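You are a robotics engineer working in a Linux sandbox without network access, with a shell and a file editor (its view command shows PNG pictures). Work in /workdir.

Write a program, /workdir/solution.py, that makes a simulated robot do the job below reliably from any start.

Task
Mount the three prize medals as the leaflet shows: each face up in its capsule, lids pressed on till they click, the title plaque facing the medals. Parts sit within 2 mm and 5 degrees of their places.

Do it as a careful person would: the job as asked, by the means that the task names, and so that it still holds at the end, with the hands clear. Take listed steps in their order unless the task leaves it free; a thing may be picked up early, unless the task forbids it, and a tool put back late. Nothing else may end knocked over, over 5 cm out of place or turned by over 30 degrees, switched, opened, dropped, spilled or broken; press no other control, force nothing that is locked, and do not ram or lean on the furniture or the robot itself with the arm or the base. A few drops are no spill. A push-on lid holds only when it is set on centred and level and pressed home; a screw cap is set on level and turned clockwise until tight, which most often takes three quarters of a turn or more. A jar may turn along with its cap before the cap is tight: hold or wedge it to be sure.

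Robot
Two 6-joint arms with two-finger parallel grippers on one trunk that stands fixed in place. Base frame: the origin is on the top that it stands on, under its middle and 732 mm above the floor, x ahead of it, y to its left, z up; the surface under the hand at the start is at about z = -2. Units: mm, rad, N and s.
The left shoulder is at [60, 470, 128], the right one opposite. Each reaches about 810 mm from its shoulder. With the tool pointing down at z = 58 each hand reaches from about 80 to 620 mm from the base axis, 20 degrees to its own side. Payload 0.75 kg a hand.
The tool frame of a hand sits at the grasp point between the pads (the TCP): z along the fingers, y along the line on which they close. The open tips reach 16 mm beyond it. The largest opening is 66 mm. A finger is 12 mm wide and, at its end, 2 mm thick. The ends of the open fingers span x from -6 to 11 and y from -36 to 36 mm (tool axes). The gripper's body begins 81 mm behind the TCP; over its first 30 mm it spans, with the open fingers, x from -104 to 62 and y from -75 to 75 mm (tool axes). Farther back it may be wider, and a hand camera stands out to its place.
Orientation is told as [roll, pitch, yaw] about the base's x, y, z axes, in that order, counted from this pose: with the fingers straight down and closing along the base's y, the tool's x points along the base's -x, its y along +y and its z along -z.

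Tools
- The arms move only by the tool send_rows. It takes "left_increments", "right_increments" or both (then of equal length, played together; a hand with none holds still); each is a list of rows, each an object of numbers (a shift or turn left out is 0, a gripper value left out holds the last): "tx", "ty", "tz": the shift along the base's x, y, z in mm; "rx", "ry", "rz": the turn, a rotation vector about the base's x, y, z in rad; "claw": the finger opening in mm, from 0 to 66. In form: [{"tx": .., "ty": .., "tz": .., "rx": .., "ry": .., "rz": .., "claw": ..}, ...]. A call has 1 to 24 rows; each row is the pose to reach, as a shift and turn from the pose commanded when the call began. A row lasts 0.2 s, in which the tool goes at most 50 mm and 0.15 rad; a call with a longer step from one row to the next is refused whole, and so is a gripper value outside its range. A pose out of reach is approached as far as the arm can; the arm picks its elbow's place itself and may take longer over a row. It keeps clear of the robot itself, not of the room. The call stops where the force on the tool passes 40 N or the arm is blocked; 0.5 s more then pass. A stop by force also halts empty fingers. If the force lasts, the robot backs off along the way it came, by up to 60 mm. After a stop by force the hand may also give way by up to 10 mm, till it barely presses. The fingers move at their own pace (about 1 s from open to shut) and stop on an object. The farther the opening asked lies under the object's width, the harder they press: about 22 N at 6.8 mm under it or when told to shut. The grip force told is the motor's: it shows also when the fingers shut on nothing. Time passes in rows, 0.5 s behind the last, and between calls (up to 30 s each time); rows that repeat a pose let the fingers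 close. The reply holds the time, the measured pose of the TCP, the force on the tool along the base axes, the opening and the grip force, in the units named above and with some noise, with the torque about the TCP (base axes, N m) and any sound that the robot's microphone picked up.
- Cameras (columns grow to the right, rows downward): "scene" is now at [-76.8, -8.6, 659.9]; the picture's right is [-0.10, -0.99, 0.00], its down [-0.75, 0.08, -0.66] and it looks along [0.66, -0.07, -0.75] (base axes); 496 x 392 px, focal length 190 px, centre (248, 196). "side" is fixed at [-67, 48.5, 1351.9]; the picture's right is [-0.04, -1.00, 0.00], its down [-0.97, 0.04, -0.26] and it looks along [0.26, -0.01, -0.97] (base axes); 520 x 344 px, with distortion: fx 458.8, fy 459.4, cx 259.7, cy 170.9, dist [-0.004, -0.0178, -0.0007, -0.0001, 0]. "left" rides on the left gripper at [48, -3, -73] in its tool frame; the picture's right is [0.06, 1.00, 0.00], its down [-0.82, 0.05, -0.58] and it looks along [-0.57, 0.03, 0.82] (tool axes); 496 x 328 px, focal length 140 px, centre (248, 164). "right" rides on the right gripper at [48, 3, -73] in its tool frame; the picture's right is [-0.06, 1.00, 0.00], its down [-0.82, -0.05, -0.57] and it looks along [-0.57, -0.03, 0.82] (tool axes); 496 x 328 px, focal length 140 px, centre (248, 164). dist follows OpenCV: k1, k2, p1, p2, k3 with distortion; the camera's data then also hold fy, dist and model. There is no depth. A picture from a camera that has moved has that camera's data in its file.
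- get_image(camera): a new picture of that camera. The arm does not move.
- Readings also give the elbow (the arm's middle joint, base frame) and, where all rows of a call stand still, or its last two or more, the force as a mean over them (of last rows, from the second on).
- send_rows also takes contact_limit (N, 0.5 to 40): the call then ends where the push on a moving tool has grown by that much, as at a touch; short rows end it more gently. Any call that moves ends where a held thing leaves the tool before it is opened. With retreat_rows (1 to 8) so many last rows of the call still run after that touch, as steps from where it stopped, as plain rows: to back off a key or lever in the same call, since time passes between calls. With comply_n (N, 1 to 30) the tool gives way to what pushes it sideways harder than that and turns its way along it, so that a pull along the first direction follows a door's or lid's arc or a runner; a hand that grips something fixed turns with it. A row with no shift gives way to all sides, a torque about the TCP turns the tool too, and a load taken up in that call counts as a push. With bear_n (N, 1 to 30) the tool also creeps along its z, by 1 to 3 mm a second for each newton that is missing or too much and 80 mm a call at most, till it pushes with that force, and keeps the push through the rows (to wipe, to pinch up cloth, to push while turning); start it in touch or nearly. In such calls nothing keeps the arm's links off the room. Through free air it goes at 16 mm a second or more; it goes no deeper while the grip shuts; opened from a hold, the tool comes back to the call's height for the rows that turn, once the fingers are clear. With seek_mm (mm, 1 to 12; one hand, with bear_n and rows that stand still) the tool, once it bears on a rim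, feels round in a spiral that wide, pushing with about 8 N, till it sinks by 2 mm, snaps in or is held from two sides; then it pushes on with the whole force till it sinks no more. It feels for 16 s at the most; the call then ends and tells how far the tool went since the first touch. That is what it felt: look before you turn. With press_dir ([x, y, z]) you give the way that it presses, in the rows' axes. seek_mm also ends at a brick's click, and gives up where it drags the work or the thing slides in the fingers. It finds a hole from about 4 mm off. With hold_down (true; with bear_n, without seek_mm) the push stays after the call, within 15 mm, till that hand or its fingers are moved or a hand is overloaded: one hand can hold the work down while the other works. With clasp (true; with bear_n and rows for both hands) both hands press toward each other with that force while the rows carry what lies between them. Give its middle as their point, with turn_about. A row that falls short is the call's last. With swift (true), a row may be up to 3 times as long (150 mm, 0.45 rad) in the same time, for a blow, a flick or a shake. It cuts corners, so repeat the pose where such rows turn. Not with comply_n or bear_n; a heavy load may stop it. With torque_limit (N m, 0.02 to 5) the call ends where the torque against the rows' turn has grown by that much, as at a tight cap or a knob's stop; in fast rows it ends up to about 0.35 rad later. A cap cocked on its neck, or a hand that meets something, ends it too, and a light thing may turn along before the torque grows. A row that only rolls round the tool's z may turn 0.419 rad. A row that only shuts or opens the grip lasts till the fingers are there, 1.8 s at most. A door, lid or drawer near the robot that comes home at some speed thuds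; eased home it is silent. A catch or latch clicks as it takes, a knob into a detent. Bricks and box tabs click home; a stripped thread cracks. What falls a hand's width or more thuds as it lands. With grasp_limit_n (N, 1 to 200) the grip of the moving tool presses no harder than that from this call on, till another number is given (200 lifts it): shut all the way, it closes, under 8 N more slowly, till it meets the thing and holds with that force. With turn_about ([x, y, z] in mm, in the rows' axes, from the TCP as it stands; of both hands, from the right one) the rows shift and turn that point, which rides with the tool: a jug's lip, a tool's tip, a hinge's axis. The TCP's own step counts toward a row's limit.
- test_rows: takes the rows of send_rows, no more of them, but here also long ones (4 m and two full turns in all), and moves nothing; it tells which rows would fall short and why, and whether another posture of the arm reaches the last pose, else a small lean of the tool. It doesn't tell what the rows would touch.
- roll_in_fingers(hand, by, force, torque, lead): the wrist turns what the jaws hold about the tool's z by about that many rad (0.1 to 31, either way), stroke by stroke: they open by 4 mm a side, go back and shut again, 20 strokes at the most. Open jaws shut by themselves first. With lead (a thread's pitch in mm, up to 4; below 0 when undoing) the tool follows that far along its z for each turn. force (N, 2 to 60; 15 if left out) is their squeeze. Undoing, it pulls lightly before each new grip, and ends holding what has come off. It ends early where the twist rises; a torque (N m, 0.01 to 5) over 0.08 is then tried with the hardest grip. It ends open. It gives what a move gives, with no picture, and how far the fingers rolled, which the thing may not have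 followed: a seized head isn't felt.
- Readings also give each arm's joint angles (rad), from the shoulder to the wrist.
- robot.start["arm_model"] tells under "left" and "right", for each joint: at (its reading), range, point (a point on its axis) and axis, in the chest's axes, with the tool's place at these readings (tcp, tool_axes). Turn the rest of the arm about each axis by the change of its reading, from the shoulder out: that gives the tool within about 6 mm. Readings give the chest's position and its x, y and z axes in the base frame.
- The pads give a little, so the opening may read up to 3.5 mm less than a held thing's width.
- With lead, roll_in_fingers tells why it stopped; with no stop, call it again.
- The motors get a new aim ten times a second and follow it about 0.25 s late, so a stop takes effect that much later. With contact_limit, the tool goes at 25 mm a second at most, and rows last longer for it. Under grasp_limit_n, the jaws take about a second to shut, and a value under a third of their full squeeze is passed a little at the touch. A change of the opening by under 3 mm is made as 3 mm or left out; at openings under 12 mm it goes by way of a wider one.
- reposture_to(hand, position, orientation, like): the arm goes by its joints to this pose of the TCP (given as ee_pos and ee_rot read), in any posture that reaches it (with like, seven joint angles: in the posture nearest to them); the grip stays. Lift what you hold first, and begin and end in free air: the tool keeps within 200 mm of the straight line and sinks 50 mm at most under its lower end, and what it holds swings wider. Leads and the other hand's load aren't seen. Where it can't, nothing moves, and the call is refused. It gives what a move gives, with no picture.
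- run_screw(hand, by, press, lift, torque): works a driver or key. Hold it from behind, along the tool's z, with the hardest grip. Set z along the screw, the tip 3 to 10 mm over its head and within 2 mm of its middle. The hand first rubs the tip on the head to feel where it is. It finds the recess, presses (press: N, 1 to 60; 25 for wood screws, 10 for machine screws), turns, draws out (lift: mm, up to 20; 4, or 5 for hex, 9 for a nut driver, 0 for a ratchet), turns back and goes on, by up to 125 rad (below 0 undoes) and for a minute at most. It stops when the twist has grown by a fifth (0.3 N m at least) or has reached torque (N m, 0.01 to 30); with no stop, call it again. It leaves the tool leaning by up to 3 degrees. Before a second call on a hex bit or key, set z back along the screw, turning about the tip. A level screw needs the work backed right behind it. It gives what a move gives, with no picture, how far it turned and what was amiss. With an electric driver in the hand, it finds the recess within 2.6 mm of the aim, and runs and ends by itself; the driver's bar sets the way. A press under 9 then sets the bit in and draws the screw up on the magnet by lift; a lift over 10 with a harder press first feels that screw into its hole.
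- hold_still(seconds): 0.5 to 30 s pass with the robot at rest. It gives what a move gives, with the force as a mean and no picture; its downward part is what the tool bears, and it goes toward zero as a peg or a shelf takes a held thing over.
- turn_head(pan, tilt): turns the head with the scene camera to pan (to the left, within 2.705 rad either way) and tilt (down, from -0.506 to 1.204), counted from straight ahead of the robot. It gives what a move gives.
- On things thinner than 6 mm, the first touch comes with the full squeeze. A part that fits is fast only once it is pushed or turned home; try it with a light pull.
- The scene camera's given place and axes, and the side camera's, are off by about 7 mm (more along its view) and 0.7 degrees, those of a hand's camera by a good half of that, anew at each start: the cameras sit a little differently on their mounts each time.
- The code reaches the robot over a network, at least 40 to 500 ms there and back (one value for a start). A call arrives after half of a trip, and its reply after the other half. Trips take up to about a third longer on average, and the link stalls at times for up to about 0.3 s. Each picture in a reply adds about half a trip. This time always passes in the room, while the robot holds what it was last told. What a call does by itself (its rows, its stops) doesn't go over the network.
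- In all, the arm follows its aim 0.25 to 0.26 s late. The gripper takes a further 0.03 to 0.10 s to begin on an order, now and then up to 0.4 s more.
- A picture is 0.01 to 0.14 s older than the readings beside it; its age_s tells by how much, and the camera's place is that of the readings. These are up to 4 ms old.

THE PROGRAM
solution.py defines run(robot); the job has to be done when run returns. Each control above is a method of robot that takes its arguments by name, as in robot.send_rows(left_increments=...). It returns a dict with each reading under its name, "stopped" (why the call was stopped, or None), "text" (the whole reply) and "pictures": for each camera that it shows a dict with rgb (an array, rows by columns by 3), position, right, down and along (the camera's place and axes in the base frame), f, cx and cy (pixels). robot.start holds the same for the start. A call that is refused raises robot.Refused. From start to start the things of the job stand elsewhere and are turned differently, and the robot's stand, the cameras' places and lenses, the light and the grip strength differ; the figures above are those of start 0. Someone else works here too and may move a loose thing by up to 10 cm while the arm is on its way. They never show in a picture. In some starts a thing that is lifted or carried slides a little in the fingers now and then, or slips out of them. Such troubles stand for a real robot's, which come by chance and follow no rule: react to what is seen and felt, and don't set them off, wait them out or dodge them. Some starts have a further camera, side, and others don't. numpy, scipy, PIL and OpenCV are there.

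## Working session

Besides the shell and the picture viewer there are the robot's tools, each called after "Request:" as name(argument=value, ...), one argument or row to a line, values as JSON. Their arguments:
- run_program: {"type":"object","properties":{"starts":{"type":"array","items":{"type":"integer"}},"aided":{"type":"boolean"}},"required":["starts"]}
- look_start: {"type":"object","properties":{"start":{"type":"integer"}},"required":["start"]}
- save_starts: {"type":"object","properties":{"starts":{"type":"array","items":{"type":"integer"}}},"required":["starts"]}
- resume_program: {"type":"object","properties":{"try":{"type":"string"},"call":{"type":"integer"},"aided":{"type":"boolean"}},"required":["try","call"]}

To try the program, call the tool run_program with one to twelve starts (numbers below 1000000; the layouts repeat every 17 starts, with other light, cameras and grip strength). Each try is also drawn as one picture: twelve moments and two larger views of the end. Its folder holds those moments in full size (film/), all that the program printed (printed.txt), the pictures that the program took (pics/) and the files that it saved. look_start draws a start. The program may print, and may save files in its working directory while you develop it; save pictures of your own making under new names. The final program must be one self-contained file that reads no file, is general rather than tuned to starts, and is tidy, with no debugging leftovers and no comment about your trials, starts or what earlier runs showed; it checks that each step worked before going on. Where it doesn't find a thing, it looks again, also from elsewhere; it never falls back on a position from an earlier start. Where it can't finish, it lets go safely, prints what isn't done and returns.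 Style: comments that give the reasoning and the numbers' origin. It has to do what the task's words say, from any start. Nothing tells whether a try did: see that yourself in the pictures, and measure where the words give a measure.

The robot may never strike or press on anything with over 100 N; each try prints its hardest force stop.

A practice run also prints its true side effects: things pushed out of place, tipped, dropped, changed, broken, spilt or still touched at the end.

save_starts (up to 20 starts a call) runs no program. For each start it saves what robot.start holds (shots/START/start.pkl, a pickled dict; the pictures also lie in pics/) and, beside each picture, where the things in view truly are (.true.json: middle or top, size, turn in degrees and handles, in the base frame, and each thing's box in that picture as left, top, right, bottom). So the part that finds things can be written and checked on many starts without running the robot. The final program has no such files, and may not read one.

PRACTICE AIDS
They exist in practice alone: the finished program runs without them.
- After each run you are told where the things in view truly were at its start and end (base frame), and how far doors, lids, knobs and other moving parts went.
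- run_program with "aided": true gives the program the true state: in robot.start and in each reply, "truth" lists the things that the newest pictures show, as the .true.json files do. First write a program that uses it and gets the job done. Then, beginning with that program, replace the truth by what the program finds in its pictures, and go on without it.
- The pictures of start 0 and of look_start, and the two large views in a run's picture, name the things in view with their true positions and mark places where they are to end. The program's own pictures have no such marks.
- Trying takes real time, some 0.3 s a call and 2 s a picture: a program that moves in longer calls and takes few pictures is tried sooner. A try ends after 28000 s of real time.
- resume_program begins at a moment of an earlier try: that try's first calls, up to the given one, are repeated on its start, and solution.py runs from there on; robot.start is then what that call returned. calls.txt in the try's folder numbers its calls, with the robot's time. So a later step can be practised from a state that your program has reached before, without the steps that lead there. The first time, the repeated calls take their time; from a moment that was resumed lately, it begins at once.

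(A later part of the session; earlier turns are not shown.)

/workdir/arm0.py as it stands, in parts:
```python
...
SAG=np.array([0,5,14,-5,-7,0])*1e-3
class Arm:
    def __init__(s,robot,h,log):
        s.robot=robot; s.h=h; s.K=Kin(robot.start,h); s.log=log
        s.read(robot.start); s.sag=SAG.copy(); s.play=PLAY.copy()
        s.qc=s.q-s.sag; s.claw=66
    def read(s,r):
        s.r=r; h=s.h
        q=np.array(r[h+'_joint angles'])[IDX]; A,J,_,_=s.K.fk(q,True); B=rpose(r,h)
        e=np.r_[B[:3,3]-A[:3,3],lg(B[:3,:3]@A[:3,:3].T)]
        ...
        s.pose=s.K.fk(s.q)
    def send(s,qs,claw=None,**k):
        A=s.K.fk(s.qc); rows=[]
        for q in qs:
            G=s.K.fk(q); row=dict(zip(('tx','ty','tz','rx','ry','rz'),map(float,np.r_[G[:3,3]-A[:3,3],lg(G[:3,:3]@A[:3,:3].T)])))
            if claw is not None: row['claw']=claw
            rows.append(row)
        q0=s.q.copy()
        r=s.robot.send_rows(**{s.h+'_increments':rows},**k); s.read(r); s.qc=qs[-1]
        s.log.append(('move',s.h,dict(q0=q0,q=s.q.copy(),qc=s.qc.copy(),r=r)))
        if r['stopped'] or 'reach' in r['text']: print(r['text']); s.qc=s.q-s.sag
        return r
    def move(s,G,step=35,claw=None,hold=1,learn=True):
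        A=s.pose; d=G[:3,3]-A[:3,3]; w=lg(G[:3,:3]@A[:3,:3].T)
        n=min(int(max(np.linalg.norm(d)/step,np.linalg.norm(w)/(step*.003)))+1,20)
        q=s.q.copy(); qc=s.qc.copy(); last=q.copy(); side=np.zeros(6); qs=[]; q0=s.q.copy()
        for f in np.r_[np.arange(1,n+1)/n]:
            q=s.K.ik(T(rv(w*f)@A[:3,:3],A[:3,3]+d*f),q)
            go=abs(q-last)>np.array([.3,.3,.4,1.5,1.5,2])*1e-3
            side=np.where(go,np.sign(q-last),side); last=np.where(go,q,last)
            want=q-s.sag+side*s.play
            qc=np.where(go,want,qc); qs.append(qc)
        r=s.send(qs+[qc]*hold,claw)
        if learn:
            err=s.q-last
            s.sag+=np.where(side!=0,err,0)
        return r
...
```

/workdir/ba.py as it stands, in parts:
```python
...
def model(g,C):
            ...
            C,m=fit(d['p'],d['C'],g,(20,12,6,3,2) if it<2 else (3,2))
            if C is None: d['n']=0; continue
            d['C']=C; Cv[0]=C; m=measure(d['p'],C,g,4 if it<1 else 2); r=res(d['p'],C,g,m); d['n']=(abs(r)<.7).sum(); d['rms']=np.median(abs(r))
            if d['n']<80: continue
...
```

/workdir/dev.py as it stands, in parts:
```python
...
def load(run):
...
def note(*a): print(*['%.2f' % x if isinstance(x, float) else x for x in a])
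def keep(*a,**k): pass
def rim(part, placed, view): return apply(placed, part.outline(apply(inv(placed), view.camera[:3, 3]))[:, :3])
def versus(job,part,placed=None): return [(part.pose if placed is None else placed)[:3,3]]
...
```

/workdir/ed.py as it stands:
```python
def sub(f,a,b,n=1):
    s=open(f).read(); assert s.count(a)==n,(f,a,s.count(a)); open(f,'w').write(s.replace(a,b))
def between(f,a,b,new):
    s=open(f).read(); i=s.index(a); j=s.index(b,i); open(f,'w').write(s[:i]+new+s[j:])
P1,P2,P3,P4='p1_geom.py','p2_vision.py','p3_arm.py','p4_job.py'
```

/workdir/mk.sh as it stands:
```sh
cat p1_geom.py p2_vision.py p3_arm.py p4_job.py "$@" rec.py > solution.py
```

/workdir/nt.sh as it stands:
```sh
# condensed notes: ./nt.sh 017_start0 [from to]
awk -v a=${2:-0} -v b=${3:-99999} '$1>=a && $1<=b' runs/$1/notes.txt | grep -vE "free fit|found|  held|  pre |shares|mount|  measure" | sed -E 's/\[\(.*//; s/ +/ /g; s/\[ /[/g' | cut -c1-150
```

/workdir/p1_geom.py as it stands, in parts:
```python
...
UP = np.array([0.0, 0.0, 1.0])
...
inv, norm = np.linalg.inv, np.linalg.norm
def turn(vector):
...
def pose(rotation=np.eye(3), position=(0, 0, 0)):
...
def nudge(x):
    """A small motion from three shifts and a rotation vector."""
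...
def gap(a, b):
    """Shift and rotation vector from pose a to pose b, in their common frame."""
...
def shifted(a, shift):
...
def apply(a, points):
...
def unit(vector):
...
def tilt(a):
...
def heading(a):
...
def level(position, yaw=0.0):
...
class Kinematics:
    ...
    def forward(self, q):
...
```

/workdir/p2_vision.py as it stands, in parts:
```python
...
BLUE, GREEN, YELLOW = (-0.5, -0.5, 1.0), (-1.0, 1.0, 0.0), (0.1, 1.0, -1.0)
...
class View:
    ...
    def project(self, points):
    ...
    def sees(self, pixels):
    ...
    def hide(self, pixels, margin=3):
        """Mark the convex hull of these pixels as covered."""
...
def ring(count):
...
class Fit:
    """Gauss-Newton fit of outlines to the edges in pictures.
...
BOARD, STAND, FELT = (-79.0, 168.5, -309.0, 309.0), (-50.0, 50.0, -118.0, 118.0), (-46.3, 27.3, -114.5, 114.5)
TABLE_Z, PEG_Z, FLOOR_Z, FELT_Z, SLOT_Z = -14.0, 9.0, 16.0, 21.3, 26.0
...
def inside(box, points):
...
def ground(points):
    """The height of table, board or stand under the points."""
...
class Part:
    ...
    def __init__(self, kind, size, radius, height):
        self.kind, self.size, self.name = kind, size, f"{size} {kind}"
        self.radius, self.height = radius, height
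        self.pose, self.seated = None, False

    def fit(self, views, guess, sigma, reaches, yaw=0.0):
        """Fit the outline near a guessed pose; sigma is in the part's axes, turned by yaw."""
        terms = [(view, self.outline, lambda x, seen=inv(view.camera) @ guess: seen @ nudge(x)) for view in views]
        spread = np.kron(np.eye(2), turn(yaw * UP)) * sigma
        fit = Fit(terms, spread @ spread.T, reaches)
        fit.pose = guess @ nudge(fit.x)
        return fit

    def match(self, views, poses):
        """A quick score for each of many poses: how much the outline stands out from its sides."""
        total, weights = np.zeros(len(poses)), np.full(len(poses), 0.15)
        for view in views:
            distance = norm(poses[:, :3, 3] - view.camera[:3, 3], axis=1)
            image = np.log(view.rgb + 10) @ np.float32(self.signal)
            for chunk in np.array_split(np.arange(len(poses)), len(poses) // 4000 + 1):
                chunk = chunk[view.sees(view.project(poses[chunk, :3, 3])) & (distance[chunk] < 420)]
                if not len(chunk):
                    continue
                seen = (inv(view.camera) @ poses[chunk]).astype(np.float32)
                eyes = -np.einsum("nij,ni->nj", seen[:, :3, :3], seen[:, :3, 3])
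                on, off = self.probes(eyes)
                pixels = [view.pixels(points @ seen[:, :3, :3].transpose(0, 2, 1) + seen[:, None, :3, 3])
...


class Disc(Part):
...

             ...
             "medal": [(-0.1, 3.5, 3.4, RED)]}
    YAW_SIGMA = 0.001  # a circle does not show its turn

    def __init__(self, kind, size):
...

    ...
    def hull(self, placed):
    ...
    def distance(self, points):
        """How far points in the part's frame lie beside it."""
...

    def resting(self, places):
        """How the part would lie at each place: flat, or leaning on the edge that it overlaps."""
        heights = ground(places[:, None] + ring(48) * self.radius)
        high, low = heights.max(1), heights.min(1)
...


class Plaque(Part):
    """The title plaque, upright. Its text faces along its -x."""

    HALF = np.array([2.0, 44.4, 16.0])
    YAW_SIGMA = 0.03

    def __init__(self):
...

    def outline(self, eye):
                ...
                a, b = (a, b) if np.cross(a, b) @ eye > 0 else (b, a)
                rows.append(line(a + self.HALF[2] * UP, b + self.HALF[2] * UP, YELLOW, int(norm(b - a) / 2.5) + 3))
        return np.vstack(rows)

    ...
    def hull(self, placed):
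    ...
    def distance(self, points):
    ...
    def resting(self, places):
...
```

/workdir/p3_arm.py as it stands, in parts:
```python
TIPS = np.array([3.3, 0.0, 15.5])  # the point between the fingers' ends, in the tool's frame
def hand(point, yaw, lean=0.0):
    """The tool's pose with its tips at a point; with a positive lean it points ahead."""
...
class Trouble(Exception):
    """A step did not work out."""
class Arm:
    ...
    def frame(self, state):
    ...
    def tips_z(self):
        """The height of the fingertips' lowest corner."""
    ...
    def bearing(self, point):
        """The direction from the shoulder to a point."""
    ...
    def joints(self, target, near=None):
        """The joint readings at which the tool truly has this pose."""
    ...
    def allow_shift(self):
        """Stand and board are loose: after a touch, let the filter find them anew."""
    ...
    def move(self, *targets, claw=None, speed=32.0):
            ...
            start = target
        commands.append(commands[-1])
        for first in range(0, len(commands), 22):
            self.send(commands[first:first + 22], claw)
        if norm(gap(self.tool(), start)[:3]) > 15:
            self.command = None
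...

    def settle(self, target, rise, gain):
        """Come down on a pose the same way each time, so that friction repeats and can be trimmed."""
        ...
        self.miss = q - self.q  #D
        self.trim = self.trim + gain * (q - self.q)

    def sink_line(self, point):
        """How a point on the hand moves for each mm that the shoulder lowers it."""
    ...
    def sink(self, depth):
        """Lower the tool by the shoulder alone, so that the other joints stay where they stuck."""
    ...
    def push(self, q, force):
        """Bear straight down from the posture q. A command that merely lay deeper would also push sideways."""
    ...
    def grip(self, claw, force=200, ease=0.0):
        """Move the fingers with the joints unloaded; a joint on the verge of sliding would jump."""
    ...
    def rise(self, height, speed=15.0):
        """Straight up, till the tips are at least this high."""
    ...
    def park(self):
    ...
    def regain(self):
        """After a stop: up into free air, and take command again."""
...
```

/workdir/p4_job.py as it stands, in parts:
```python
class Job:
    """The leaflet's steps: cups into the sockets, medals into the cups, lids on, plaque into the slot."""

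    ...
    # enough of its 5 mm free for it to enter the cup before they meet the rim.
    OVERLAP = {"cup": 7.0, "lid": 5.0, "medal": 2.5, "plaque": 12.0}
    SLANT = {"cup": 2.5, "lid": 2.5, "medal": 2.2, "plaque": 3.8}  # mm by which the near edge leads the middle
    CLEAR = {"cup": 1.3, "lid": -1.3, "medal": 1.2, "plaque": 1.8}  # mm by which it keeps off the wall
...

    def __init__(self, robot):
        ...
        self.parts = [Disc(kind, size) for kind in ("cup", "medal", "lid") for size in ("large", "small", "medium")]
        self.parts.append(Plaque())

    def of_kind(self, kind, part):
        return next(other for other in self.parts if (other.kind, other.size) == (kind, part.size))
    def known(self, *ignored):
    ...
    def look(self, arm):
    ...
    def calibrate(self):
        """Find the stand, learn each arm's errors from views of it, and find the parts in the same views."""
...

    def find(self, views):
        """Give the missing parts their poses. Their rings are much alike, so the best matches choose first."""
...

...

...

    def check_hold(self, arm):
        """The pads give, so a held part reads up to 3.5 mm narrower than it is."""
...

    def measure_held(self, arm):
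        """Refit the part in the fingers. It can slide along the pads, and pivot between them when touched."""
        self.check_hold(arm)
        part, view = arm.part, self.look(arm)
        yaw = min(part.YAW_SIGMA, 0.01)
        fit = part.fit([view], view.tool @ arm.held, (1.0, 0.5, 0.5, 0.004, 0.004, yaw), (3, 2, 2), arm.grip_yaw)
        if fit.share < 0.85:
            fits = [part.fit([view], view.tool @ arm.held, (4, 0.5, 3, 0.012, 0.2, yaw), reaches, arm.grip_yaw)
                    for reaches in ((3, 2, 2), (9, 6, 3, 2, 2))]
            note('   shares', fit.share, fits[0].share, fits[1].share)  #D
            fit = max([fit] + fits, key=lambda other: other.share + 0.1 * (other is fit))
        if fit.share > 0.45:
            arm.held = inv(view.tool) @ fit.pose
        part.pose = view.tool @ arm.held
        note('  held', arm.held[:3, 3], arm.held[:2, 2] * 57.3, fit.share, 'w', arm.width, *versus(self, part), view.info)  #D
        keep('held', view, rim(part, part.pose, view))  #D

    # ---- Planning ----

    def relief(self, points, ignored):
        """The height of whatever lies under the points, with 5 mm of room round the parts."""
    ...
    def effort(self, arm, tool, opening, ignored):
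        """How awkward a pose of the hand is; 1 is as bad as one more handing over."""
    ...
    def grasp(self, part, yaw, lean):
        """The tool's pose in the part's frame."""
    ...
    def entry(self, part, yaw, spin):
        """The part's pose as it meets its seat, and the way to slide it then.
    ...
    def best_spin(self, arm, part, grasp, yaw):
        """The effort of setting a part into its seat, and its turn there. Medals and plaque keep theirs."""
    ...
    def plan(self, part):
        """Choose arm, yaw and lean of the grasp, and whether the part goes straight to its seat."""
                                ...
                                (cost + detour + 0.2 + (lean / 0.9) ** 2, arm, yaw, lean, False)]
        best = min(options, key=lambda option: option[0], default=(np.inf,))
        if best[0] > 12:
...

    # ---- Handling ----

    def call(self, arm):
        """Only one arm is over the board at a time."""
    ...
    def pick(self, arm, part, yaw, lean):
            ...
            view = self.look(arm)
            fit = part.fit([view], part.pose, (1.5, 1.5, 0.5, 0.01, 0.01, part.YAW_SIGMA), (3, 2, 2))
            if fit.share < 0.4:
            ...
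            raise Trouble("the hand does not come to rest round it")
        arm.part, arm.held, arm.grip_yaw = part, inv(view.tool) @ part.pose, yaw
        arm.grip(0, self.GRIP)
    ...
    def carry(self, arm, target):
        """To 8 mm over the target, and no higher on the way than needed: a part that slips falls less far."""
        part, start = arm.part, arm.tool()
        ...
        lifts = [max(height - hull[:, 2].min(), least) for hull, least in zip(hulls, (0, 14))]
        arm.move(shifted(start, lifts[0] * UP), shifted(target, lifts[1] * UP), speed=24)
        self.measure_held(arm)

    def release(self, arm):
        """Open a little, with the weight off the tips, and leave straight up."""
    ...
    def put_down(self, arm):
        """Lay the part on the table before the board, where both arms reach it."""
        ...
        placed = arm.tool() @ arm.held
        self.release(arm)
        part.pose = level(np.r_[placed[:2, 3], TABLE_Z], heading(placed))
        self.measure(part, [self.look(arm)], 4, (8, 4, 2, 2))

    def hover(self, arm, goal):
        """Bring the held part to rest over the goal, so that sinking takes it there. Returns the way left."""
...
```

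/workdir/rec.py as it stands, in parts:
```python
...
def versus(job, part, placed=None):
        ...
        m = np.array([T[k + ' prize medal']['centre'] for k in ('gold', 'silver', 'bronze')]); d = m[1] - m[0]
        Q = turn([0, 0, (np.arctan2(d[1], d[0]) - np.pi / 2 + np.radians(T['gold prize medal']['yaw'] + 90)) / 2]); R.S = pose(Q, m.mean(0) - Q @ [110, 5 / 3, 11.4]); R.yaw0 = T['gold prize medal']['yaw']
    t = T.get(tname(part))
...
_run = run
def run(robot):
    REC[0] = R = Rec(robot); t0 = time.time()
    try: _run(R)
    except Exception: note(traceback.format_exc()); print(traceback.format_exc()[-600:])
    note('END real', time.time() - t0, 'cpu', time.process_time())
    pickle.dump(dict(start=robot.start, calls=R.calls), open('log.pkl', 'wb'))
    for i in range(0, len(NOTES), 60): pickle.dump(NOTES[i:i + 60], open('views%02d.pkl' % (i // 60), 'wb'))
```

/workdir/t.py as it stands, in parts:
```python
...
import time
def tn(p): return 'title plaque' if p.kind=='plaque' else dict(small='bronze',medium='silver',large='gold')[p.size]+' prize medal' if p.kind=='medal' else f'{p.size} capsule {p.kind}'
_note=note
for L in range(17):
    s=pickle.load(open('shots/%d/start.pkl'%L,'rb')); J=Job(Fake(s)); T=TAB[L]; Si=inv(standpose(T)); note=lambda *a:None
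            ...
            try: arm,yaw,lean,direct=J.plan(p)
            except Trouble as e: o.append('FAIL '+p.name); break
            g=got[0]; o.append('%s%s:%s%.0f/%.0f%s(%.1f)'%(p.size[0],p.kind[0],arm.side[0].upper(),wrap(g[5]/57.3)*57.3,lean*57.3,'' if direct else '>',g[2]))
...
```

```bash
cd /workdir && mkdir -p old/v2 && cp p?_*.py old/v2/ && python3 - <<'E'
from ed import *
# ---- vision
between(P2,'    def fit(self, views, guess','    def match(','''    def fit(self, views, guess, sigma, reaches, yaw=0.0, pivot=(0, 0, 0)):
        """Fit the outline near a guessed pose; sigma is in the part's axes, turned by yaw and set at pivot."""
        terms = [(view, self.outline, lambda x, seen=inv(view.camera) @ guess: seen @ nudge(x)) for view in views]
        spread = np.kron(np.eye(2), turn(yaw * UP)) * sigma
        spread[:3, 3:] = np.cross(pivot, spread[3:, 3:].T).T
        fit = Fit(terms, spread @ spread.T, reaches)
        fit.pose = guess @ nudge(fit.x)
        return fit

''')
sub(P2,'    YAW_SIGMA = 0.001  # a circle does not show its turn\n','    LOOSE = (1.5, 0.09, 0.09, 0.001)  # sigma of height, lean and turn at rest; a circle does not show its turn\n')
sub(P2,'    YAW_SIGMA = 0.03\n','    LOOSE = (0.3, 0.004, 0.01, 0.03)  # it stands on the board\n')
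sub(P2,'''    def resting(self, places):
        """How the part would lie at each place: flat, or leaning on the edge that it overlaps."""
        heights = ground(places[:, None] + ring(48) * self.radius)''','''    def resting(self, places, support):
        """How the part would lie at each place: flat, or leaning on the edge that it overlaps."""
        heights = support(places[:, None] + ring(48) * self.radius)''')
sub(P2,'''    def resting(self, places):
        places = places[inside(BOARD, places) & ~inside(STAND, places)]''','''    def resting(self, places, support):
        places = places[support(places) == 0]''')
sub(P2,'''                rows.append(line(a + self.HALF[2] * UP, b + self.HALF[2] * UP, YELLOW, int(norm(b - a) / 2.5) + 3))''',
'''                a, b = a + 0.8 * unit(b - a), b - 0.8 * unit(b - a)  # the corners are rounded
                rows.append(line(a + self.HALF[2] * UP, b + self.HALF[2] * UP, YELLOW, int(norm(b - a) / 5) + 6))''')
# ---- arm
between(P3,'    def send(','    def move(','''    def rows(self, commands, **more):
        origin = self.model.forward(self.command)
        rows = [dict(zip(("tx", "ty", "tz", "rx", "ry", "rz"), gap(origin, self.model.forward(q)).tolist()), **more)
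                for q in commands]
        return {self.side + "_increments": rows}

    def keeps_clear(self, target):
        """Near its shoulder the hand may meet the robot's own body. The robot is asked, with 10 mm to spare."""
        way = (target[:3, 3] - apply(self.frame(self.state), self.model.points[0])) * (1, 1, 0)
        if norm(way) > 260:
            return True
        commands = [self.joints(shifted(target, z * UP - 10 * unit(way))) for z in (70, 0)]
        return "short" not in self.robot.test_rows(**self.rows(commands))["text"]

    def send(self, commands, claw=None, **options):
        """Play joint commands as rows, with more between them where a step is too long for one row."""
        path = []
        for a, b in zip([self.command] + commands, commands):
            way = gap(self.model.forward(a), self.model.forward(b))
            path += list(np.linspace(a, b, int(max(norm(way[:3]) / 45, norm(way[3:]) / 0.14)) + 2)[1:])
        fingers = {} if claw is None else {"claw": float(claw)}
        for first in range(0, len(path), 24):
            commands = path[first:first + 24]
            reply = self.robot.send_rows(**self.rows(commands, **fingers), **options)
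            self.read(reply)
            self.command, self.parked = commands[-1], False
            if reply["stopped"] or "out of reach" in reply["text"]:
                self.command = None
                raise Trouble(f"the arm stopped: {reply['stopped'] or 'out of reach'}")

''')
sub(P3,'''        commands.append(commands[-1])
        for first in range(0, len(commands), 22):
            self.send(commands[first:first + 22], claw)
''','''        self.send(commands + commands[-1:], claw)
''')
sub(P3,'self.trim = self.trim + gain * (q - self.q)','self.trim = np.clip(self.trim + gain * (q - self.q), -0.02, 0.02)')
# ---- job
sub(P4,'"medal": 2.5, "plaque": 12.0}','"medal": 3.2, "plaque": 12.0}')
sub(P4,'"medal": 2.2, "plaque": 3.8}','"medal": 2.5, "plaque": 3.8}')
between(P4,'    def find(self','    def check_hold','''    def support(self, points):
        """The height of what a part would come to lie on."""
        tops = [np.where(part.distance(points - part.pose[:3, 3]) < 0, part.pose[2, 3] + part.height, TABLE_Z)
                for part in self.parts if part.seated]
        return np.max(tops + [ground(points)], 0)

    def find(self, views):
        """Give the missing parts their poses. Their rings are much alike, so the best matches choose first."""
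        def free(part, places):
            apart = [np.where(places[:, 2] > other.pose[2, 3] + 4, norm(places[:, :2] - other.pose[:2, 3], axis=1),
                              other.distance(apply(inv(other.pose), places))) > 5 for other in self.known(part)]
            return np.all(apart + [np.ones(len(places))], 0)

        candidates = []
        for part in (part for part in self.parts if part.pose is None):
            poses = part.resting(self.PLACES, self.support)
            scores = part.match(views, poses) * free(part, poses[:, :3, 3])
            for _ in range(4):
                guess = poses[scores.argmax()]
                near = sorted((view for view in views if view.sees(view.project(guess[None, :3, 3]))[0]),
                              key=lambda view: norm(view.camera[:3, 3] - guess[:3, 3]))[:3]
                if near:
                    fit = part.fit(near, guess, (4, 4, *part.LOOSE), (3, 2, 2))
                    candidates.append((scores.max() + fit.strength, part, fit))
                scores[norm(poses[:, :2, 3] - guess[:2, 3], axis=1) < 20] = 0
        # True parts score 0.25 to 0.38, chance matches under 0.18.
        for value, part, fit in sorted(candidates, key=lambda candidate: -candidate[0]):
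            if part.pose is None and value > 0.18 and fit.share > 0.4 and free(part, fit.pose[None, :3, 3])[0]:
                part.pose = fit.pose
                note('found', part.name, value, fit.share, *versus(self, part))  #D

    def search(self, part):
        """Look for a missing part from where the hand is, from above, then from lower down and farther out."""
        for spots in ((), ((-45, 190, 170), (55, 210, 170), (150, 215, 170)),
                      ((-90, 120, 120), (20, 80, 120), (130, 100, 120), (150, 280, 130), (40, 300, 130), (-60, 290, 130))):
            views = []
            for arm in sorted(self.arms, key=lambda arm: arm.parked)[:2 if spots else 1]:
                self.call(arm)
                here = apply(arm.tool(), TIPS)
                arm.rise(self.TRAVEL_Z)
                for tool in [hand((x, arm.sign * y, z), 0) for x, y, z in spots] or [shifted(arm.tool(), 10 * UP)]:
                    arm.move(tool, claw=66)
                    views.append(self.look(arm))
                    keep('search', views[-1])  #D
                self.find(views)
                if part.pose is not None:
                    return
        raise Hopeless("it is not to be found")

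    def measure(self, part, views, spread, reaches):
        """Refit a part at rest. One that lies flat has the height of what it lies on."""
        fit = part.fit(views, part.pose, (spread, spread, *part.LOOSE), reaches)
        x, y, z = fit.pose[:3, 3]
        support = min((TABLE_Z, 0.0, PEG_Z, FLOOR_Z, FELT_Z), key=lambda height: abs(height - z))
        note('  free fit', fit.pose[:3, 3], tilt(fit.pose) * 57.3, fit.share)  #D
        if tilt(fit.pose) < 0.08 and abs(support - z) < 2.2:
            guess = level((x, y, support), heading(fit.pose))
            fit = part.fit(views, guess, (1.5, 1.5, 0.3, 0.003, 0.003, part.LOOSE[3]), (2, 2))
        note('  measure', fit.share, fit.hits, *versus(self, part, fit.pose), views[-1].info)  #D
        keep('measure', views[-1], rim(part, fit.pose, views[-1]), name=part.name, fit=fit.pose)  #D
        if fit.share < 0.4:
            part.pose = None
            raise Trouble("it is not where it was")
        part.pose = fit.pose

''')
sub(P4,"                here = apply(arm.tool(), TIPS)\n","")
between(P4,'    def measure_held','    # ---- Planning','''    def measure_held(self, arm):
        """Refit the part in the fingers. It can slide along the pads, and pivot between them when touched."""
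        self.check_hold(arm)
        part, view = arm.part, self.look(arm)
        if part.kind == "lid":  # the cup's rim shows through it and looks like its own
            cup = self.of_kind("cup", part)
            view.hide(view.project(cup.hull(cup.pose)), 1)
        pivot = UP * (part.height - self.OVERLAP[part.kind] / 2)
        firm, loose = (1.5, 0.3, 0.7, 0.004, 0.008, 0.004), (4, 0.3, 2.5, 0.006, 0.15, 0.004)
        fits = [part.fit([view], view.tool @ arm.held, sigma, reaches, arm.grip_yaw, pivot)
                for sigma, reaches in ((firm, (3, 2, 2)), (loose, (4, 3, 2, 2)), (loose, (10, 6, 3, 2, 2)))]
        fit = max(fits, key=lambda fit: fit.share + 0.08 * (fit is fits[0]))
        before = arm.held  #D
        if fit.share > 0.5:
            arm.held = inv(view.tool) @ fit.pose
        part.pose = view.tool @ arm.held
        note('  held', arm.held[:3, 3], 'd', gap(before, arm.held)[[0, 2, 4]] * (1, 1, 57.3), *[f.share for f in fits], *versus(self, part), view.info)  #D
        keep('held', view, rim(part, part.pose, view))  #D

''')
between(P4,'        best = min(options, key=lambda option: option[0], default','    # ---- Handling','''        for cost, arm, yaw, lean, direct in sorted(options, key=lambda option: option[0]):
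            if cost < 12 and arm.keeps_clear(part.pose @ self.grasp(part, yaw, lean)):
                note('PLAN', part.name, cost, arm.side, 'yaw', (yaw + heading(part.pose)) * 57.3, 'lean', lean, 'direct', direct)  #D
                return arm, yaw, lean, direct
        raise Hopeless("neither hand can take it")

''')
sub(P4,'(1.5, 1.5, 0.5, 0.01, 0.01, part.YAW_SIGMA)','(1.5, 1.5, 0.3, 0.005, 0.005, part.LOOSE[3] / 3)')
between(P4,'        arm.part, arm.held, arm.grip_yaw = part, inv(view.tool)','        self.check_hold(arm)\n        arm.move(shifted(arm.tool(), 25','''        arm.part, arm.held, arm.grip_yaw = part, inv(grasp), yaw
        arm.grip(0, self.GRIP)
        note('  grip', arm.width, 'jump', gap(view.tool, arm.tool())[:3])  #D
        free = gap(arm.held, inv(arm.tool()) @ part.pose) * (1, 0, 1, 0, 1, 0)  # the pads set the other three
        arm.held = pose(turn(free[3:]) @ arm.held[:3, :3], arm.held[:3, 3] + free[:3])
''')
sub(P4,'"""To 8 mm over the target,','"""To 14 mm over the target,')
sub(P4,'''        arm.move(shifted(start, lifts[0] * UP), shifted(target, lifts[1] * UP), speed=24)
        self.measure_held(arm)
''','''        arm.move(shifted(start, lifts[0] * UP), shifted(target, lifts[1] * UP), shifted(target, 14 * UP), speed=24)
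        self.measure_held(arm)
''')
between(P4,'    def hover(','def run(robot)','''    def hover(self, arm, goal, held, height, limits=(0.8, 0.8, 0.06, 9)):
        """Bring a pose that rides on the hand to rest over the goal, so that sinking takes it there.

        limits are the errors in x, y, lean and yaw that will do. Returns the way left down.
        """
        arm.trim[:] = 0
        for attempt in range(9):
            line = arm.sink_line(goal[:3, 3])
            arm.settle(shifted(goal, -height * line) @ inv(held), 8, max(0.8 / (attempt + 1), 0.25))
            view = self.look(arm)
            error = gap(goal, view.tool @ held)
            left = error[2]
            error[:3] += line * left
            if arm.part: keep('hover', view, rim(arm.part, view.tool @ held, view)); note('  hover', error[:2], left, error[3:] * 57.3, *versus(self, arm.part, view.tool @ held), view.info)  #D
            if norm(error[[0, 1, 3, 4, 5]] / np.repeat(limits, (1, 1, 2, 1))) < 1 + attempt / 10 and abs(left - height) < 3:
                return left
        raise Trouble("the hand does not come to rest over the seat")

    def insert(self, arm):
        """Set the held part into its seat and let go of it."""
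        part = arm.part
        seat, mouth = self.seat(part)
        spin = self.best_spin(arm, part, inv(arm.held), arm.grip_yaw)[1]
        goal, slide = self.entry(part, arm.grip_yaw, spin)
        # The plaque is measured beside the slot, which has its colour. Across the slot, no slant helps it.
        beside, limits = ((25, 0, 0), (0.35, 1.2, 0.03, 0.009)) if part.kind == "plaque" else (0, (0.8, 0.8, 0.06, 9))
        # What the pictures cannot tell is tried out: each new attempt aims a little to another side.
        for aside, back in ((0, 0), (0.6, 0), (-0.6, 0), (0, -0.4), (0, 0.4), (1.2, 0), (-1.2, 0)):
            self.carry(arm, shifted(goal, beside) @ inv(arm.held))
            arm.move(shifted(goal, 12 * UP) @ inv(arm.held), speed=15)
            aim = shifted(goal, aside * np.cross(UP, unit(slide)) + back * slide)
            left = self.hover(arm, aim, arm.held, 3, limits)
            if part.kind == "medal":  # it drops the last bit, for the tips must stay off the rim
                arm.sink(min(left + 4.5, arm.tips_z() - mouth - 0.4))
                arm.slide(slide)
                expected = mouth + 1.5
            else:
                arm.sink(left + self.SLANT[part.kind] + 0.5)
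                note('  bite', (arm.tool() @ arm.held)[:3, 3] - goal[:3, 3], 'F', arm.force)  #D
                arm.slide(slide)
                note('  slid', (arm.tool() @ arm.held)[:3, 3] - goal[:3, 3], 'of', slide, 'F', arm.force)  #D
                arm.sink(mouth - seat[2] + 4)
                expected = seat[2] + 0.35 * (mouth - seat[2])  # with one edge caught it gets half way
            self.check_hold(arm)
            view = self.look(arm)
            part.pose = view.tool @ arm.held
            note('  sunk', part.pose[:3, 3] - seat, 'tips', arm.tips_z(), 'F', arm.force, *versus(self, part)); keep('sunk', view, rim(part, part.pose, view))  #D
            if part.pose[2, 3] < expected:
                self.release(arm)
                part.pose = level(seat, spin)
                return
            arm.move(shifted(arm.tool(), 12 * UP), speed=8)
        raise Trouble("it does not go into its seat")

    def bring(self, point, opening, yaw=None, twist=0.0):
        """Set empty fingertips on a point with the arm that finds it easiest. Returns arm and way left down."""
        options = []
        for arm, lean in itertools.product(self.arms, (0, 0.12, 0.25)):
            tool = hand(point, arm.bearing(point) + arm.sign * twist if yaw is None else yaw, lean)
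            options.append((self.effort(arm, shifted(tool, 3 * UP), opening, self.parts) + arm.parked, arm, tool))
        _, arm, tool = min(options, key=lambda option: option[0])
        self.call(arm)
        far = norm(gap(arm.tool(), tool)[:2]) > 25
        if far:
            arm.rise(self.TRAVEL_Z)
        arm.move(*[shifted(tool, (self.TRAVEL_Z - point[2]) * UP)] * int(far), shifted(tool, 18 * UP), claw=opening)
        return arm, self.hover(arm, tool @ pose(position=TIPS), pose(position=TIPS), 8, (1.5, 1.5, 9, 9))

    def feel(self, part):
        """Touch the middle of a part's seat from above. Returns the arm, and by how much the top is too high."""
        top = self.seat(part)[0] + part.height * UP
        arm, left = self.bring(top, 14, 0.0 if part.kind == "plaque" else None)
        arm.sink(left + 5)
        self.look(arm)
        note('  touch', arm.tips_z() - top[2], 'F', arm.force, *versus(self, part))  #D
        return arm, arm.tips_z() - top[2]

    def coax(self, medal):
        """Close the fingers just over the rim, one way and across, so that a medal caught on it drops in."""
        seat, mouth = self.seat(medal)
        for twist in (np.pi / 2, 0):
            arm, left = self.bring(np.r_[seat[:2], mouth + 1.8], 66, twist=twist)
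            arm.sink(left)
            arm.grip(medal.width - 1, 5)
            arm.grip(66)
            arm.rise(50)

    def press(self, arm, lid):
        """Press on the lid under the fingertips, harder and harder, till it clicks."""
        touch = arm.q
        for force in range(6, 40, 4):
            if self.clicked(lid) or norm(arm.force) > 32:  # the robot itself stops at 40 N
                break
            arm.push(touch, force)
            note('  press', force, arm.force)  #D
        arm.push(touch, 0)
        for each in self.arms:
            each.allow_shift()

    def clicked(self, lid):
        return sum(arm.clicks for arm in self.arms) > self.clicks

    def sits(self, part):
        """Whether a part sits in its seat, a lid with its click. Caught on the rim it is 2.5 mm too high."""
        seat = self.seat(part)[0]
        if part.kind == "cup":
            arm = min(self.arms, key=lambda arm: arm.parked)
            arm.rise(self.TRAVEL_Z)
            view = self.look(arm)
            fit = part.fit([view], level(seat), (1.5, 1.5, *part.LOOSE), (4, 2, 2))
            note('  verify', fit.share, fit.x[:3], *versus(self, part, fit.pose), view.info)  #D
            keep('verify', view, rim(part, fit.pose, view))  #D
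            part.pose = part.fit([view], level(seat), (0.6, 0.6, 0.3, 0.002, 0.002, 0.001), (2, 2)).pose
            return fit.share > 0.6 and tilt(fit.pose) < 0.07 and norm(fit.x[:3]) < 2.5
        part.pose = level(seat)
        for attempt in range(3):  # the outlines of the others merge with their seats', so they are felt for
            arm, excess = self.feel(part)
            if part.kind == "lid" and abs(excess + 0.7) < 2.2:  # the click takes it down by 1.4 mm
                self.press(arm, part)
            arm.rise(arm.tips_z() + 18, 10)
            if self.clicked(part) if part.kind == "lid" else abs(excess) < 1.7:
                if part.kind == 'lid': arm.move(shifted(arm.tool(), -5 * UP), claw=66); v = self.look(arm); keep('face', v, name=part.size + ' medal'); note('  after', *versus(self, part), *versus(self, self.of_kind('medal', part)), 'board', arm.state[16:18], arm.state[18] * 57.3)  #D
                return True
            if excess < -3:
                break
            if part.kind == "medal" and attempt < 2:
                self.coax(part)
        if part.kind == "lid" and abs(excess + 0.7) < 2.2:
            raise Hopeless("it does not click")
        return False

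    def recover(self):
        """Take command again after a stop. Returns the arm that still holds a part, if one does."""
        for arm in self.arms:
            arm.regain()
            if arm.part:
                part, arm.part.pose = arm.part, arm.tool() @ arm.held
                try:
                    self.check_hold(arm)
                    return arm
                except Trouble:
                    arm.part, part.fell = None, True
                    arm.rise(self.TRAVEL_Z)
                    arm.grip(66)
        return None

    def mount(self, part):
        """Whatever goes wrong, the next round starts from where the part then is."""
        self.clicks = sum(arm.clicks for arm in self.arms)
        for _ in range(16):
            try:
                arm = self.recover()
                if arm:
                    self.insert(arm)
                elif part.pose is None:
                    self.search(part)
                    part.fell = False
                elif norm(part.pose[:2, 3] - self.seat(part)[0][:2]) < 12 and part.fell:
                    part.seated = self.sits(part)
                    if part.seated:
                        return
                    part.pose = None
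                elif part.fell:
                    part.pose = None
                else:
                    arm, yaw, lean, direct = self.plan(part)
                    self.pick(arm, part, yaw, lean)
                    if not direct:
                        self.put_down(arm)
            except (Trouble, self.robot.Refused) as trouble:
                note('TROUBLE', part.name, repr(trouble))  #D
                print(f"{part.name}: {trouble}; trying again")
        raise Hopeless("every try has failed")

    def let_go(self):
        """Empty the hands safely."""
        for _ in range(3):
            try:
                arm = self.recover()
                if arm:
                    self.put_down(arm)
                return
            except (Trouble, self.robot.Refused):
                continue


''')
s=open(P4).read(); s=s[:s.index('def run(robot)')]+'''def run(robot):
    job = Job(robot)
    robot.job = job  #D
    try:
        job.calibrate()
        for part in job.parts:
            if all(other.seated for other in job.parts[:job.parts.index(part)] if other.size == part.size):
                try:
                    job.mount(part)
                except Hopeless as reason:
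                    note('HOPELESS', part.name, repr(reason))  #D
                    print(f"{part.name}: {reason}")
                    job.let_go()
        for arm in job.arms:
            arm.park()
    except (Trouble, robot.Refused) as trouble:
        print("Stopped:", trouble)
    missing = [part.name for part in job.parts if not part.seated]
    print("Not done: " + ", ".join(missing) if missing else "All three medals and the plaque are mounted.")
'''
open(P4,'w').write(s)
sub(P4,'''                self.release(arm)
                part.pose = level(seat, spin)
''','''                self.release(arm)
                part.pose, part.fell = level(seat, spin), True
''')
sub(P2,'self.pose, self.seated = None, False','self.pose, self.fell, self.seated = None, False, False')
sub(P3,'''class Arm:''','''class Hopeless(Exception):
    """Trying again will not help."""


class Arm:''')
sub(P4,'        self.parts.append(Plaque())\n','        self.parts.append(Plaque())\n        self.clicks = 0\n')
sub(P4,'''                print(f"{part.name}: {trouble}; trying again")\n''','''                continue\n''')
sub('nt.sh','free fit|found|  held|  pre |shares|mount|  measure','${4:-free fit|found|  held|  pre |mount|  measure|hover|bite|slid|press|grip}')
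E
cat > res.py <<'E'
# python3 res.py RUN : end state per start, from the logged truth (aided runs)
import sys,glob,pickle,numpy as np
for f in sorted(glob.glob('runs/%s_*/log.pkl'%sys.argv[1]),key=lambda f:int(f.split('start')[1].split('/')[0])):
    d=pickle.load(open(f,'rb')); T={}; T0={}
    for r in [d['start']]+[c[2] for c in d['calls']]:
        for t in r.get('truth') or []: T[t['name']]=t; T0.setdefault(t['name'],t)
    N=open(f[:-7]+'notes.txt').read().split('\n'); o=[f.split('/')[1][4:],'%dc'%len(d['calls'])]
    if T:
        y0=T0['title plaque']['yaw']; z0=T0['gold prize medal']['centre'][2]-11.4
        for s,m in (('large','gold'),('small','bronze'),('medium','silver')):
            c,me,l=T[s+' capsule cup'],T[m+' prize medal'],T[s+' capsule lid']
            o.append('%s z%.0f/%.0f/%.0f t%d/%d/%d y%+d |'%(s[0],c['centre'][2]-z0-8.5,me['centre'][2]-z0-2.4,l['centre'][2]-z0-4.5,c['tilt'],me['tilt'],l['tilt'],(me['yaw']-y0+180)%360-180))
        p=T['title plaque']; o.append('P z%.0f t%d y%+d'%(p['centre'][2]-z0-16,p['tilt'],p['yaw']-y0))
    print(*o)
    for l in N:
        if 'TROUBLE' in l or 'HOPELESS' in l or 'Error' in l: print('      ',l.replace("Trouble('",'').replace('the arm stopped: stopped in ','')[:100])
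E
./mk.sh && python3 -c "import solution" && sed -i 's/^_note=note/_note=note; Arm.keeps_clear=lambda s,t:True/; s/except Trouble as e/except Hopeless as e/; s/for L in range(17)/for L in (map(int,sys.argv[1:]) if sys.argv[1:] else range(17))/' t.py && python3 t.py 0; grep -n "YAW_SIGMA" p?_*.py
```

```text
0 lc:L-48/0(0.0) sc:L-37/0(0.0) mc:L-28/7(0.3) lm:R71/0(0.1) sm:L-49/7(0.8) mm:L-57/7(0.4) ll:R65/0(0.3) sl:R47/7(0.9) ml:R134/0(0.7) tp:L-90/0(0.3) 7s
```

Request:
run_program(
  starts=[0,1,2,3],
  aided=true,
)

```text
start 0: the program ran to its end; ended at 749 s after 483 calls; force stops 0; side effects: none; picture: runs/019_start0/film.png
truly, at the start (base frame, mm): small capsule cup middle [248.0, 296.0, 20.0], turned -15.0 degrees; bronze prize medal middle [383.0, 2.0, 23.0], turned -96.0 degrees; large capsule cup middle [267.0, 190.0, 20.0], turned -96.0 degrees; gold prize medal middle [374.0, -87.0, 23.0], turned -96.0 degrees; medium capsule cup middle [316.0, 295.0, 20.0], turned -161.0 degrees; silver prize medal middle [393.0, 97.0, 23.0], turned -96.0 degrees; title plaque middle [428.0, 214.0, 28.0], turned -96.0 degrees; large capsule lid middle [161.0, -301.0, 10.0], turned -45.0 degrees; medium capsule lid middle [169.0, -154.0, 13.0], turned -169.0 degrees; medal stand middle [274.0, 13.0, 25.0], turned -96.0 degrees; medal board middle [319.0, 9.0, 10.0], turned -96.0 degrees; library seal press lever middle [342.0, 585.0, 130.0], turned to -0.0 degrees (shut 0.0, open 26.0); library seal press seal die middle [369.0, 582.0, 56.0], slid to -0.0 (shut 0.0, open 16.0); sleeve heat sealer bar middle [627.0, 324.0, 94.0], turned to -0.0 degrees (shut 0.0, open 24.0); medal leaflet middle [584.0, -15.0, 130.0], turned -100.0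 degrees; library seal press middle [369.0, 582.0, 48.0], turned -96.0 degrees
truly, at the end (base frame, mm): small capsule cup middle [272.0, 91.0, 36.0], turned -26.0 degrees; bronze prize medal middle [272.0, 92.0, 42.0], turned -90.0 degrees; large capsule cup middle [264.0, 15.0, 36.0], turned -109.0 degrees; gold prize medal middle [264.0, 15.0, 42.0], turned -96.0 degrees; medium capsule cup middle [255.0, -62.0, 36.0], turned 151.0 degrees; silver prize medal middle [254.0, -62.0, 42.0], turned -96.0 degrees; title plaque middle [147.0, 24.0, 14.0], turned -80.0 degrees; small capsule lid middle [272.0, 91.0, 43.0], turned 111.0 degrees; large capsule lid middle [264.0, 15.0, 43.0], turned -37.0 degrees; medium capsule lid middle [255.0, -62.0, 43.0], turned 124.0 degrees; library seal press lever middle [342.0, 585.0, 130.0], turned to -0.0 degrees (shut 0.0, open 26.0); numbering press knob middle [244.0, -562.0, 73.0], turned to -0.0 degrees (shut 0.0, open 18.0); library seal press seal die middle [369.0, 582.0, 56.0], slid to -0.0 (shut 0.0, open 16.0); numbering press middle [248.0, -562.0, 41.0], turned -96.0 degrees; postage printer print key middle [531.0, -380.0, 128.0], slid to -0.0 (shut 0.0, open 3.0); library seal press middle [369.0, 582.0, 48.0], turned -96.0 degrees
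truly, parts that move: library seal press lever turns from 0 (shut) to 26 (open) degrees: -0 at the start, -0 to -0 on the way, -0 at the end; library seal press seal die slides from 0 (shut) to 16 (open) mm: -0 at the start, -0 to -0 on the way, -0 at the end; sleeve heat sealer bar turns from 0 (shut) to 24 (open) degrees: -0 at the start, -0 to -0 on the way, -0 at the end; numbering press knob turns from 0 (shut) to 18 (open) degrees: -0 at the start, -0 to -0 on the way, -0 at the end; postage printer print key slides from 0 (shut) to 3 (open) mm: -0 at the start, -0 to -0 on the way, -0 at the end; coin counting bank zero key slides from 0 (shut) to 3 (open) mm: -0 at the start, -0 to -0 on the way, -0 at the end; desk right top drawer slides from 0 (shut) to 360 (open) mm: 0 at the start, 0 to 0 on the way, 0 at the end
title plaque: every try has failed
Not done: title plaque

start 1: the program ran to its end; ended at 853 s after 553 calls; force stops 1, the hardest at 43 N; side effects: none; picture: runs/019_start1/film.png
truly, at the start (base frame, mm): small capsule cup middle [173.0, 211.0, 6.0], turned -27.0 degrees; bronze prize medal middle [371.0, -68.0, 16.0], turned -92.0 degrees; large capsule cup middle [331.0, 191.0, 13.0], turned -10.0 degrees; gold prize medal middle [368.0, -158.0, 16.0], turned -92.0 degrees; medium capsule cup middle [253.0, 256.0, 9.0], turned -89.0 degrees; silver prize medal middle [374.0, 27.0, 16.0], turned -92.0 degrees; title plaque middle [401.0, 146.0, 21.0], turned -92.0 degrees; small capsule lid middle [332.0, -234.0, 9.0], turned 131.0 degrees; large capsule lid middle [204.0, -383.0, 6.0], turned 56.0 degrees; medium capsule lid middle [170.0, -241.0, 7.0], turned 43.0 degrees; postage printer print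 key middle [546.0, -439.0, 121.0], slid to -0.0 (shut 0.0, open 3.0); postage printer middle [558.0, -439.0, 53.0], turned -92.0 degrees; numbering press knob middle [273.0, -640.0, 66.0], turned to -0.0 degrees (shut 0.0, open 18.0); sleeve heat sealer bar middle [591.0, 270.0, 87.0], turned to -0.0 degrees (shut 0.0, open 24.0); numbering press middle [277.0, -640.0, 34.0], turned -92.0 degrees; library seal press lever middle [288.0, 510.0, 124.0], turned to -0.0 degrees (shut 0.0, open 26.0)
truly, at the end (base frame, mm): small capsule cup middle [253.0, 11.0, 29.0], turned 14.0 degrees; bronze prize medal middle [253.0, 11.0, 35.0], turned -95.0 degrees; large capsule cup middle [250.0, -64.0, 29.0], turned -35.0 degrees; gold prize medal middle [250.0, -65.0, 35.0], turned -89.0 degrees; medium capsule cup middle [259.0, -143.0, 35.0], turned -102.0 degrees; silver prize medal middle [257.0, -142.0, 40.0], turned -90.0 degrees; title plaque middle [300.0, -51.0, 43.0], turned -91.0 degrees; small capsule lid middle [253.0, 11.0, 36.0], turned 157.0 degrees; large capsule lid middle [250.0, -64.0, 36.0], turned 74.0 degrees; medium capsule lid middle [257.0, -142.0, 42.0], turned -48.0 degrees; library seal press lever middle [288.0, 510.0, 124.0], turned to -0.0 degrees (shut 0.0, open 26.0); library seal press seal die middle [315.0, 509.0, 50.0], slid to -0.0 (shut 0.0, open 16.0); library seal press middle [315.0, 509.0, 41.0], turned -92.0 degrees; numbering press knob middle [273.0, -640.0, 66.0], turned to -0.0 degrees (shut 0.0, open 18.0); postage printer print key middle [546.0, -439.0, 121.0], slid to -0.0 (shut 0.0, open 3.0); coin counting bank zero key middle [527.0, 557.0, 71.0], slid to -0.0 (shut 0.0, open 3.0)
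truly, parts that move: postage printer print key slides from 0 (shut) to 3 (open) mm: -0 at the start, -0 to -0 on the way, -0 at the end; numbering press knob turns from 0 (shut) to 18 (open) degrees: -0 at the start, -0 to -0 on the way, -0 at the end; sleeve heat sealer bar turns from 0 (shut) to 24 (open) degrees: -0 at the start, -0 to -0 on the way, -0 at the end; library seal press lever turns from 0 (shut) to 26 (open) degrees: -0 at the start, -0 to -0 on the way, -0 at the end; library seal press seal die slides from 0 (shut) to 16 (open) mm: -0 at the start, -0 to -0 on the way, -0 at the end; coin counting bank zero key slides from 0 (shut) to 3 (open) mm: -0 at the start, -0 to -0 on the way, -0 at the end; desk right top drawer slides from 0 (shut) to 360 (open) mm: 0 at the start, 0 to 0 on the way, 0 at the end
title plaque: every try has failed
Not done: title plaque

start 2: the program ran to its end; ended at 858 s after 550 calls; force stops 1, the hardest at 40 N; side effects: none; picture: runs/019_start2/film.png
truly, at the start (base frame, mm): small capsule cup middle [228.0, 273.0, 13.0], turned 105.0 degrees; bronze prize medal middle [366.0, 5.0, 16.0], turned -94.0 degrees; large capsule cup middle [315.0, 286.0, 13.0], turned -2.0 degrees; gold prize medal middle [361.0, -85.0, 16.0], turned -94.0 degrees; medium capsule cup middle [458.0, 245.0, 7.0], turned 172.0 degrees; silver prize medal middle [372.0, 100.0, 16.0], turned -94.0 degrees; title plaque middle [402.0, 218.0, 20.0], turned -94.0 degrees; small capsule lid middle [359.0, -220.0, 9.0], turned 61.0 degrees; large capsule lid middle [226.0, -302.0, 7.0], turned 83.0 degrees; medium capsule lid middle [158.0, -167.0, 6.0], turned 179.0 degrees; postage printer print key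 middle [529.0, -371.0, 120.0], slid to -0.0 (shut 0.0, open 3.0); numbering press knob middle [250.0, -564.0, 65.0], turned to -0.0 degrees (shut 0.0, open 18.0); postage printer middle [542.0, -371.0, 53.0], turned -94.0 degrees; postcard bundle middle [551.0, -597.0, 45.0], turned -113.0 degrees; postcard bundle middle [541.0, -587.0, 23.0], turned -87.0 degrees; numbering press middle [254.0, -564.0, 33.0], turned -94.0 degrees
truly, at the end (base frame, mm): small capsule cup middle [251.0, 89.0, 29.0], turned 90.0 degrees; bronze prize medal middle [251.0, 89.0, 34.0], turned -89.0 degrees; large capsule cup middle [246.0, 12.0, 29.0], turned -31.0 degrees; gold prize medal middle [246.0, 13.0, 34.0], turned -100.0 degrees; medium capsule cup middle [241.0, -65.0, 29.0], turned 117.0 degrees; silver prize medal middle [241.0, -66.0, 34.0], turned -94.0 degrees; title plaque middle [296.0, 24.0, 42.0], turned -94.0 degrees; small capsule lid middle [251.0, 89.0, 35.0], turned 92.0 degrees; large capsule lid middle [246.0, 12.0, 35.0], turned 134.0 degrees; medium capsule lid middle [241.0, -65.0, 35.0], turned 100.0 degrees; library seal press lever middle [301.0, 585.0, 123.0], turned to -0.0 degrees (shut 0.0, open 26.0); numbering press knob middle [250.0, -564.0, 65.0], turned to -0.0 degrees (shut 0.0, open 18.0); library seal press seal die middle [328.0, 584.0, 49.0], slid to -0.0 (shut 0.0, open 16.0); numbering press middle [254.0, -564.0, 33.0], turned -94.0 degrees; postage printer print key middle [529.0, -371.0, 120.0], slid to -0.0 (shut 0.0, open 3.0); library seal press middle [328.0, 584.0, 40.0], turned -94.0 degrees
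truly, parts that move: postage printer print key slides from 0 (shut) to 3 (open) mm: -0 at the start, -0 to -0 on the way, -0 at the end; numbering press knob turns from 0 (shut) to 18 (open) degrees: -0 at the start, -0 to -0 on the way, -0 at the end; library seal press lever turns from 0 (shut) to 26 (open) degrees: -0 at the start, -0 to -0 on the way, -0 at the end; library seal press seal die slides from 0 (shut) to 16 (open) mm: -0 at the start, -0 to -0 on the way, -0 at the end; sleeve heat sealer bar turns from 0 (shut) to 24 (open) degrees: -0 at the start, -0 to -0 on the way, -0 at the end; desk right top drawer slides from 0 (shut) to 360 (open) mm: 0 at the start, 0 to 0 on the way, 0 at the end
title plaque: it is not to be found
Not done: title plaque

start 3: the program ran to its end; ended at 703 s after 461 calls; force stops 16, the hardest at 50 N; side effects: none; picture: runs/019_start3/film.png
truly, at the start (base frame, mm): small capsule cup middle [418.0, 278.0, 9.0], turned 48.0 degrees; bronze prize medal middle [366.0, 32.0, 18.0], turned -85.0 degrees; large capsule cup middle [298.0, 247.0, 15.0], turned 95.0 degrees; gold prize medal middle [373.0, -58.0, 18.0], turned -85.0 degrees; medium capsule cup middle [326.0, 335.0, 15.0], turned -46.0 degrees; silver prize medal middle [358.0, 127.0, 18.0], turned -85.0 degrees; title plaque middle [371.0, 248.0, 23.0], turned -85.0 degrees; small capsule lid middle [411.0, -169.0, 11.0], turned -179.0 degrees; large capsule lid middle [215.0, -286.0, 8.0], turned 76.0 degrees; medium capsule lid middle [311.0, -292.0, 8.0], turned 14.0 degrees; medal stand middle [256.0, 23.0, 20.0], turned -85.0 degrees; medal board middle [301.0, 27.0, 5.0], turned -85.0 degrees; medal leaflet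 middle [573.0, 33.0, 125.0], turned -82.0 degrees; sleeve heat sealer bar middle [547.0, 393.0, 89.0], turned to -0.0 degrees (shut 0.0, open 24.0); library seal press lever middle [219.0, 597.0, 125.0], turned to -0.0 degrees (shut 0.0, open 26.0); sleeve heat sealer middle [536.0, 392.0, 31.0], turned -85.0 degrees
truly, at the end (base frame, mm): small capsule cup middle [418.0, 279.0, 9.0], turned 48.0 degrees; bronze prize medal middle [366.0, 32.0, 18.0], turned -85.0 degrees; large capsule cup middle [246.0, 22.0, 31.0], turned 72.0 degrees; gold prize medal middle [399.0, -37.0, 9.0], turned -93.0 degrees; medium capsule cup middle [252.0, -55.0, 31.0], turned -87.0 degrees; silver prize medal middle [252.0, -54.0, 37.0], turned -87.0 degrees; title plaque middle [295.0, 27.0, 39.0], turned -85.0 degrees; small capsule lid middle [411.0, -169.0, 11.0], turned -179.0 degrees; large capsule lid middle [214.0, -286.0, 8.0], turned 76.0 degrees; medium capsule lid middle [252.0, -55.0, 38.0], turned 117.0 degrees; library seal press lever middle [219.0, 597.0, 125.0], turned to -0.0 degrees (shut 0.0, open 26.0); numbering press knob middle [332.0, -548.0, 68.0], turned to -0.0 degrees (shut 0.0, open 18.0); library seal press seal die middle [246.0, 599.0, 51.0], slid to -0.0 (shut 0.0, open 16.0); numbering press middle [336.0, -547.0, 36.0], turned -85.0 degrees; library seal press middle [246.0, 599.0, 43.0], turned -85.0 degrees; sleeve heat sealer bar middle [547.0, 393.0, 89.0], turned to -0.0 degrees (shut 0.0, open 24.0)
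truly, parts that move: sleeve heat sealer bar turns from 0 (shut) to 24 (open) degrees: -0 at the start, -0 to -0 on the way, -0 at the end; library seal press lever turns from 0 (shut) to 26 (open) degrees: -0 at the start, -0 to -0 on the way, -0 at the end; library seal press seal die slides from 0 (shut) to 16 (open) mm: -0 at the start, -0 to -0 on the way, -0 at the end; numbering press knob turns from 0 (shut) to 18 (open) degrees: -0 at the start, -0 to -0 on the way, -0 at the end; postage printer print key slides from 0 (shut) to 3 (open) mm: -0 at the start, -0 to -0 on the way, -0 at the end
small cup: every try has failed
large medal: every try has failed
Not done: small cup, large medal, small medal, large lid, small lid
```

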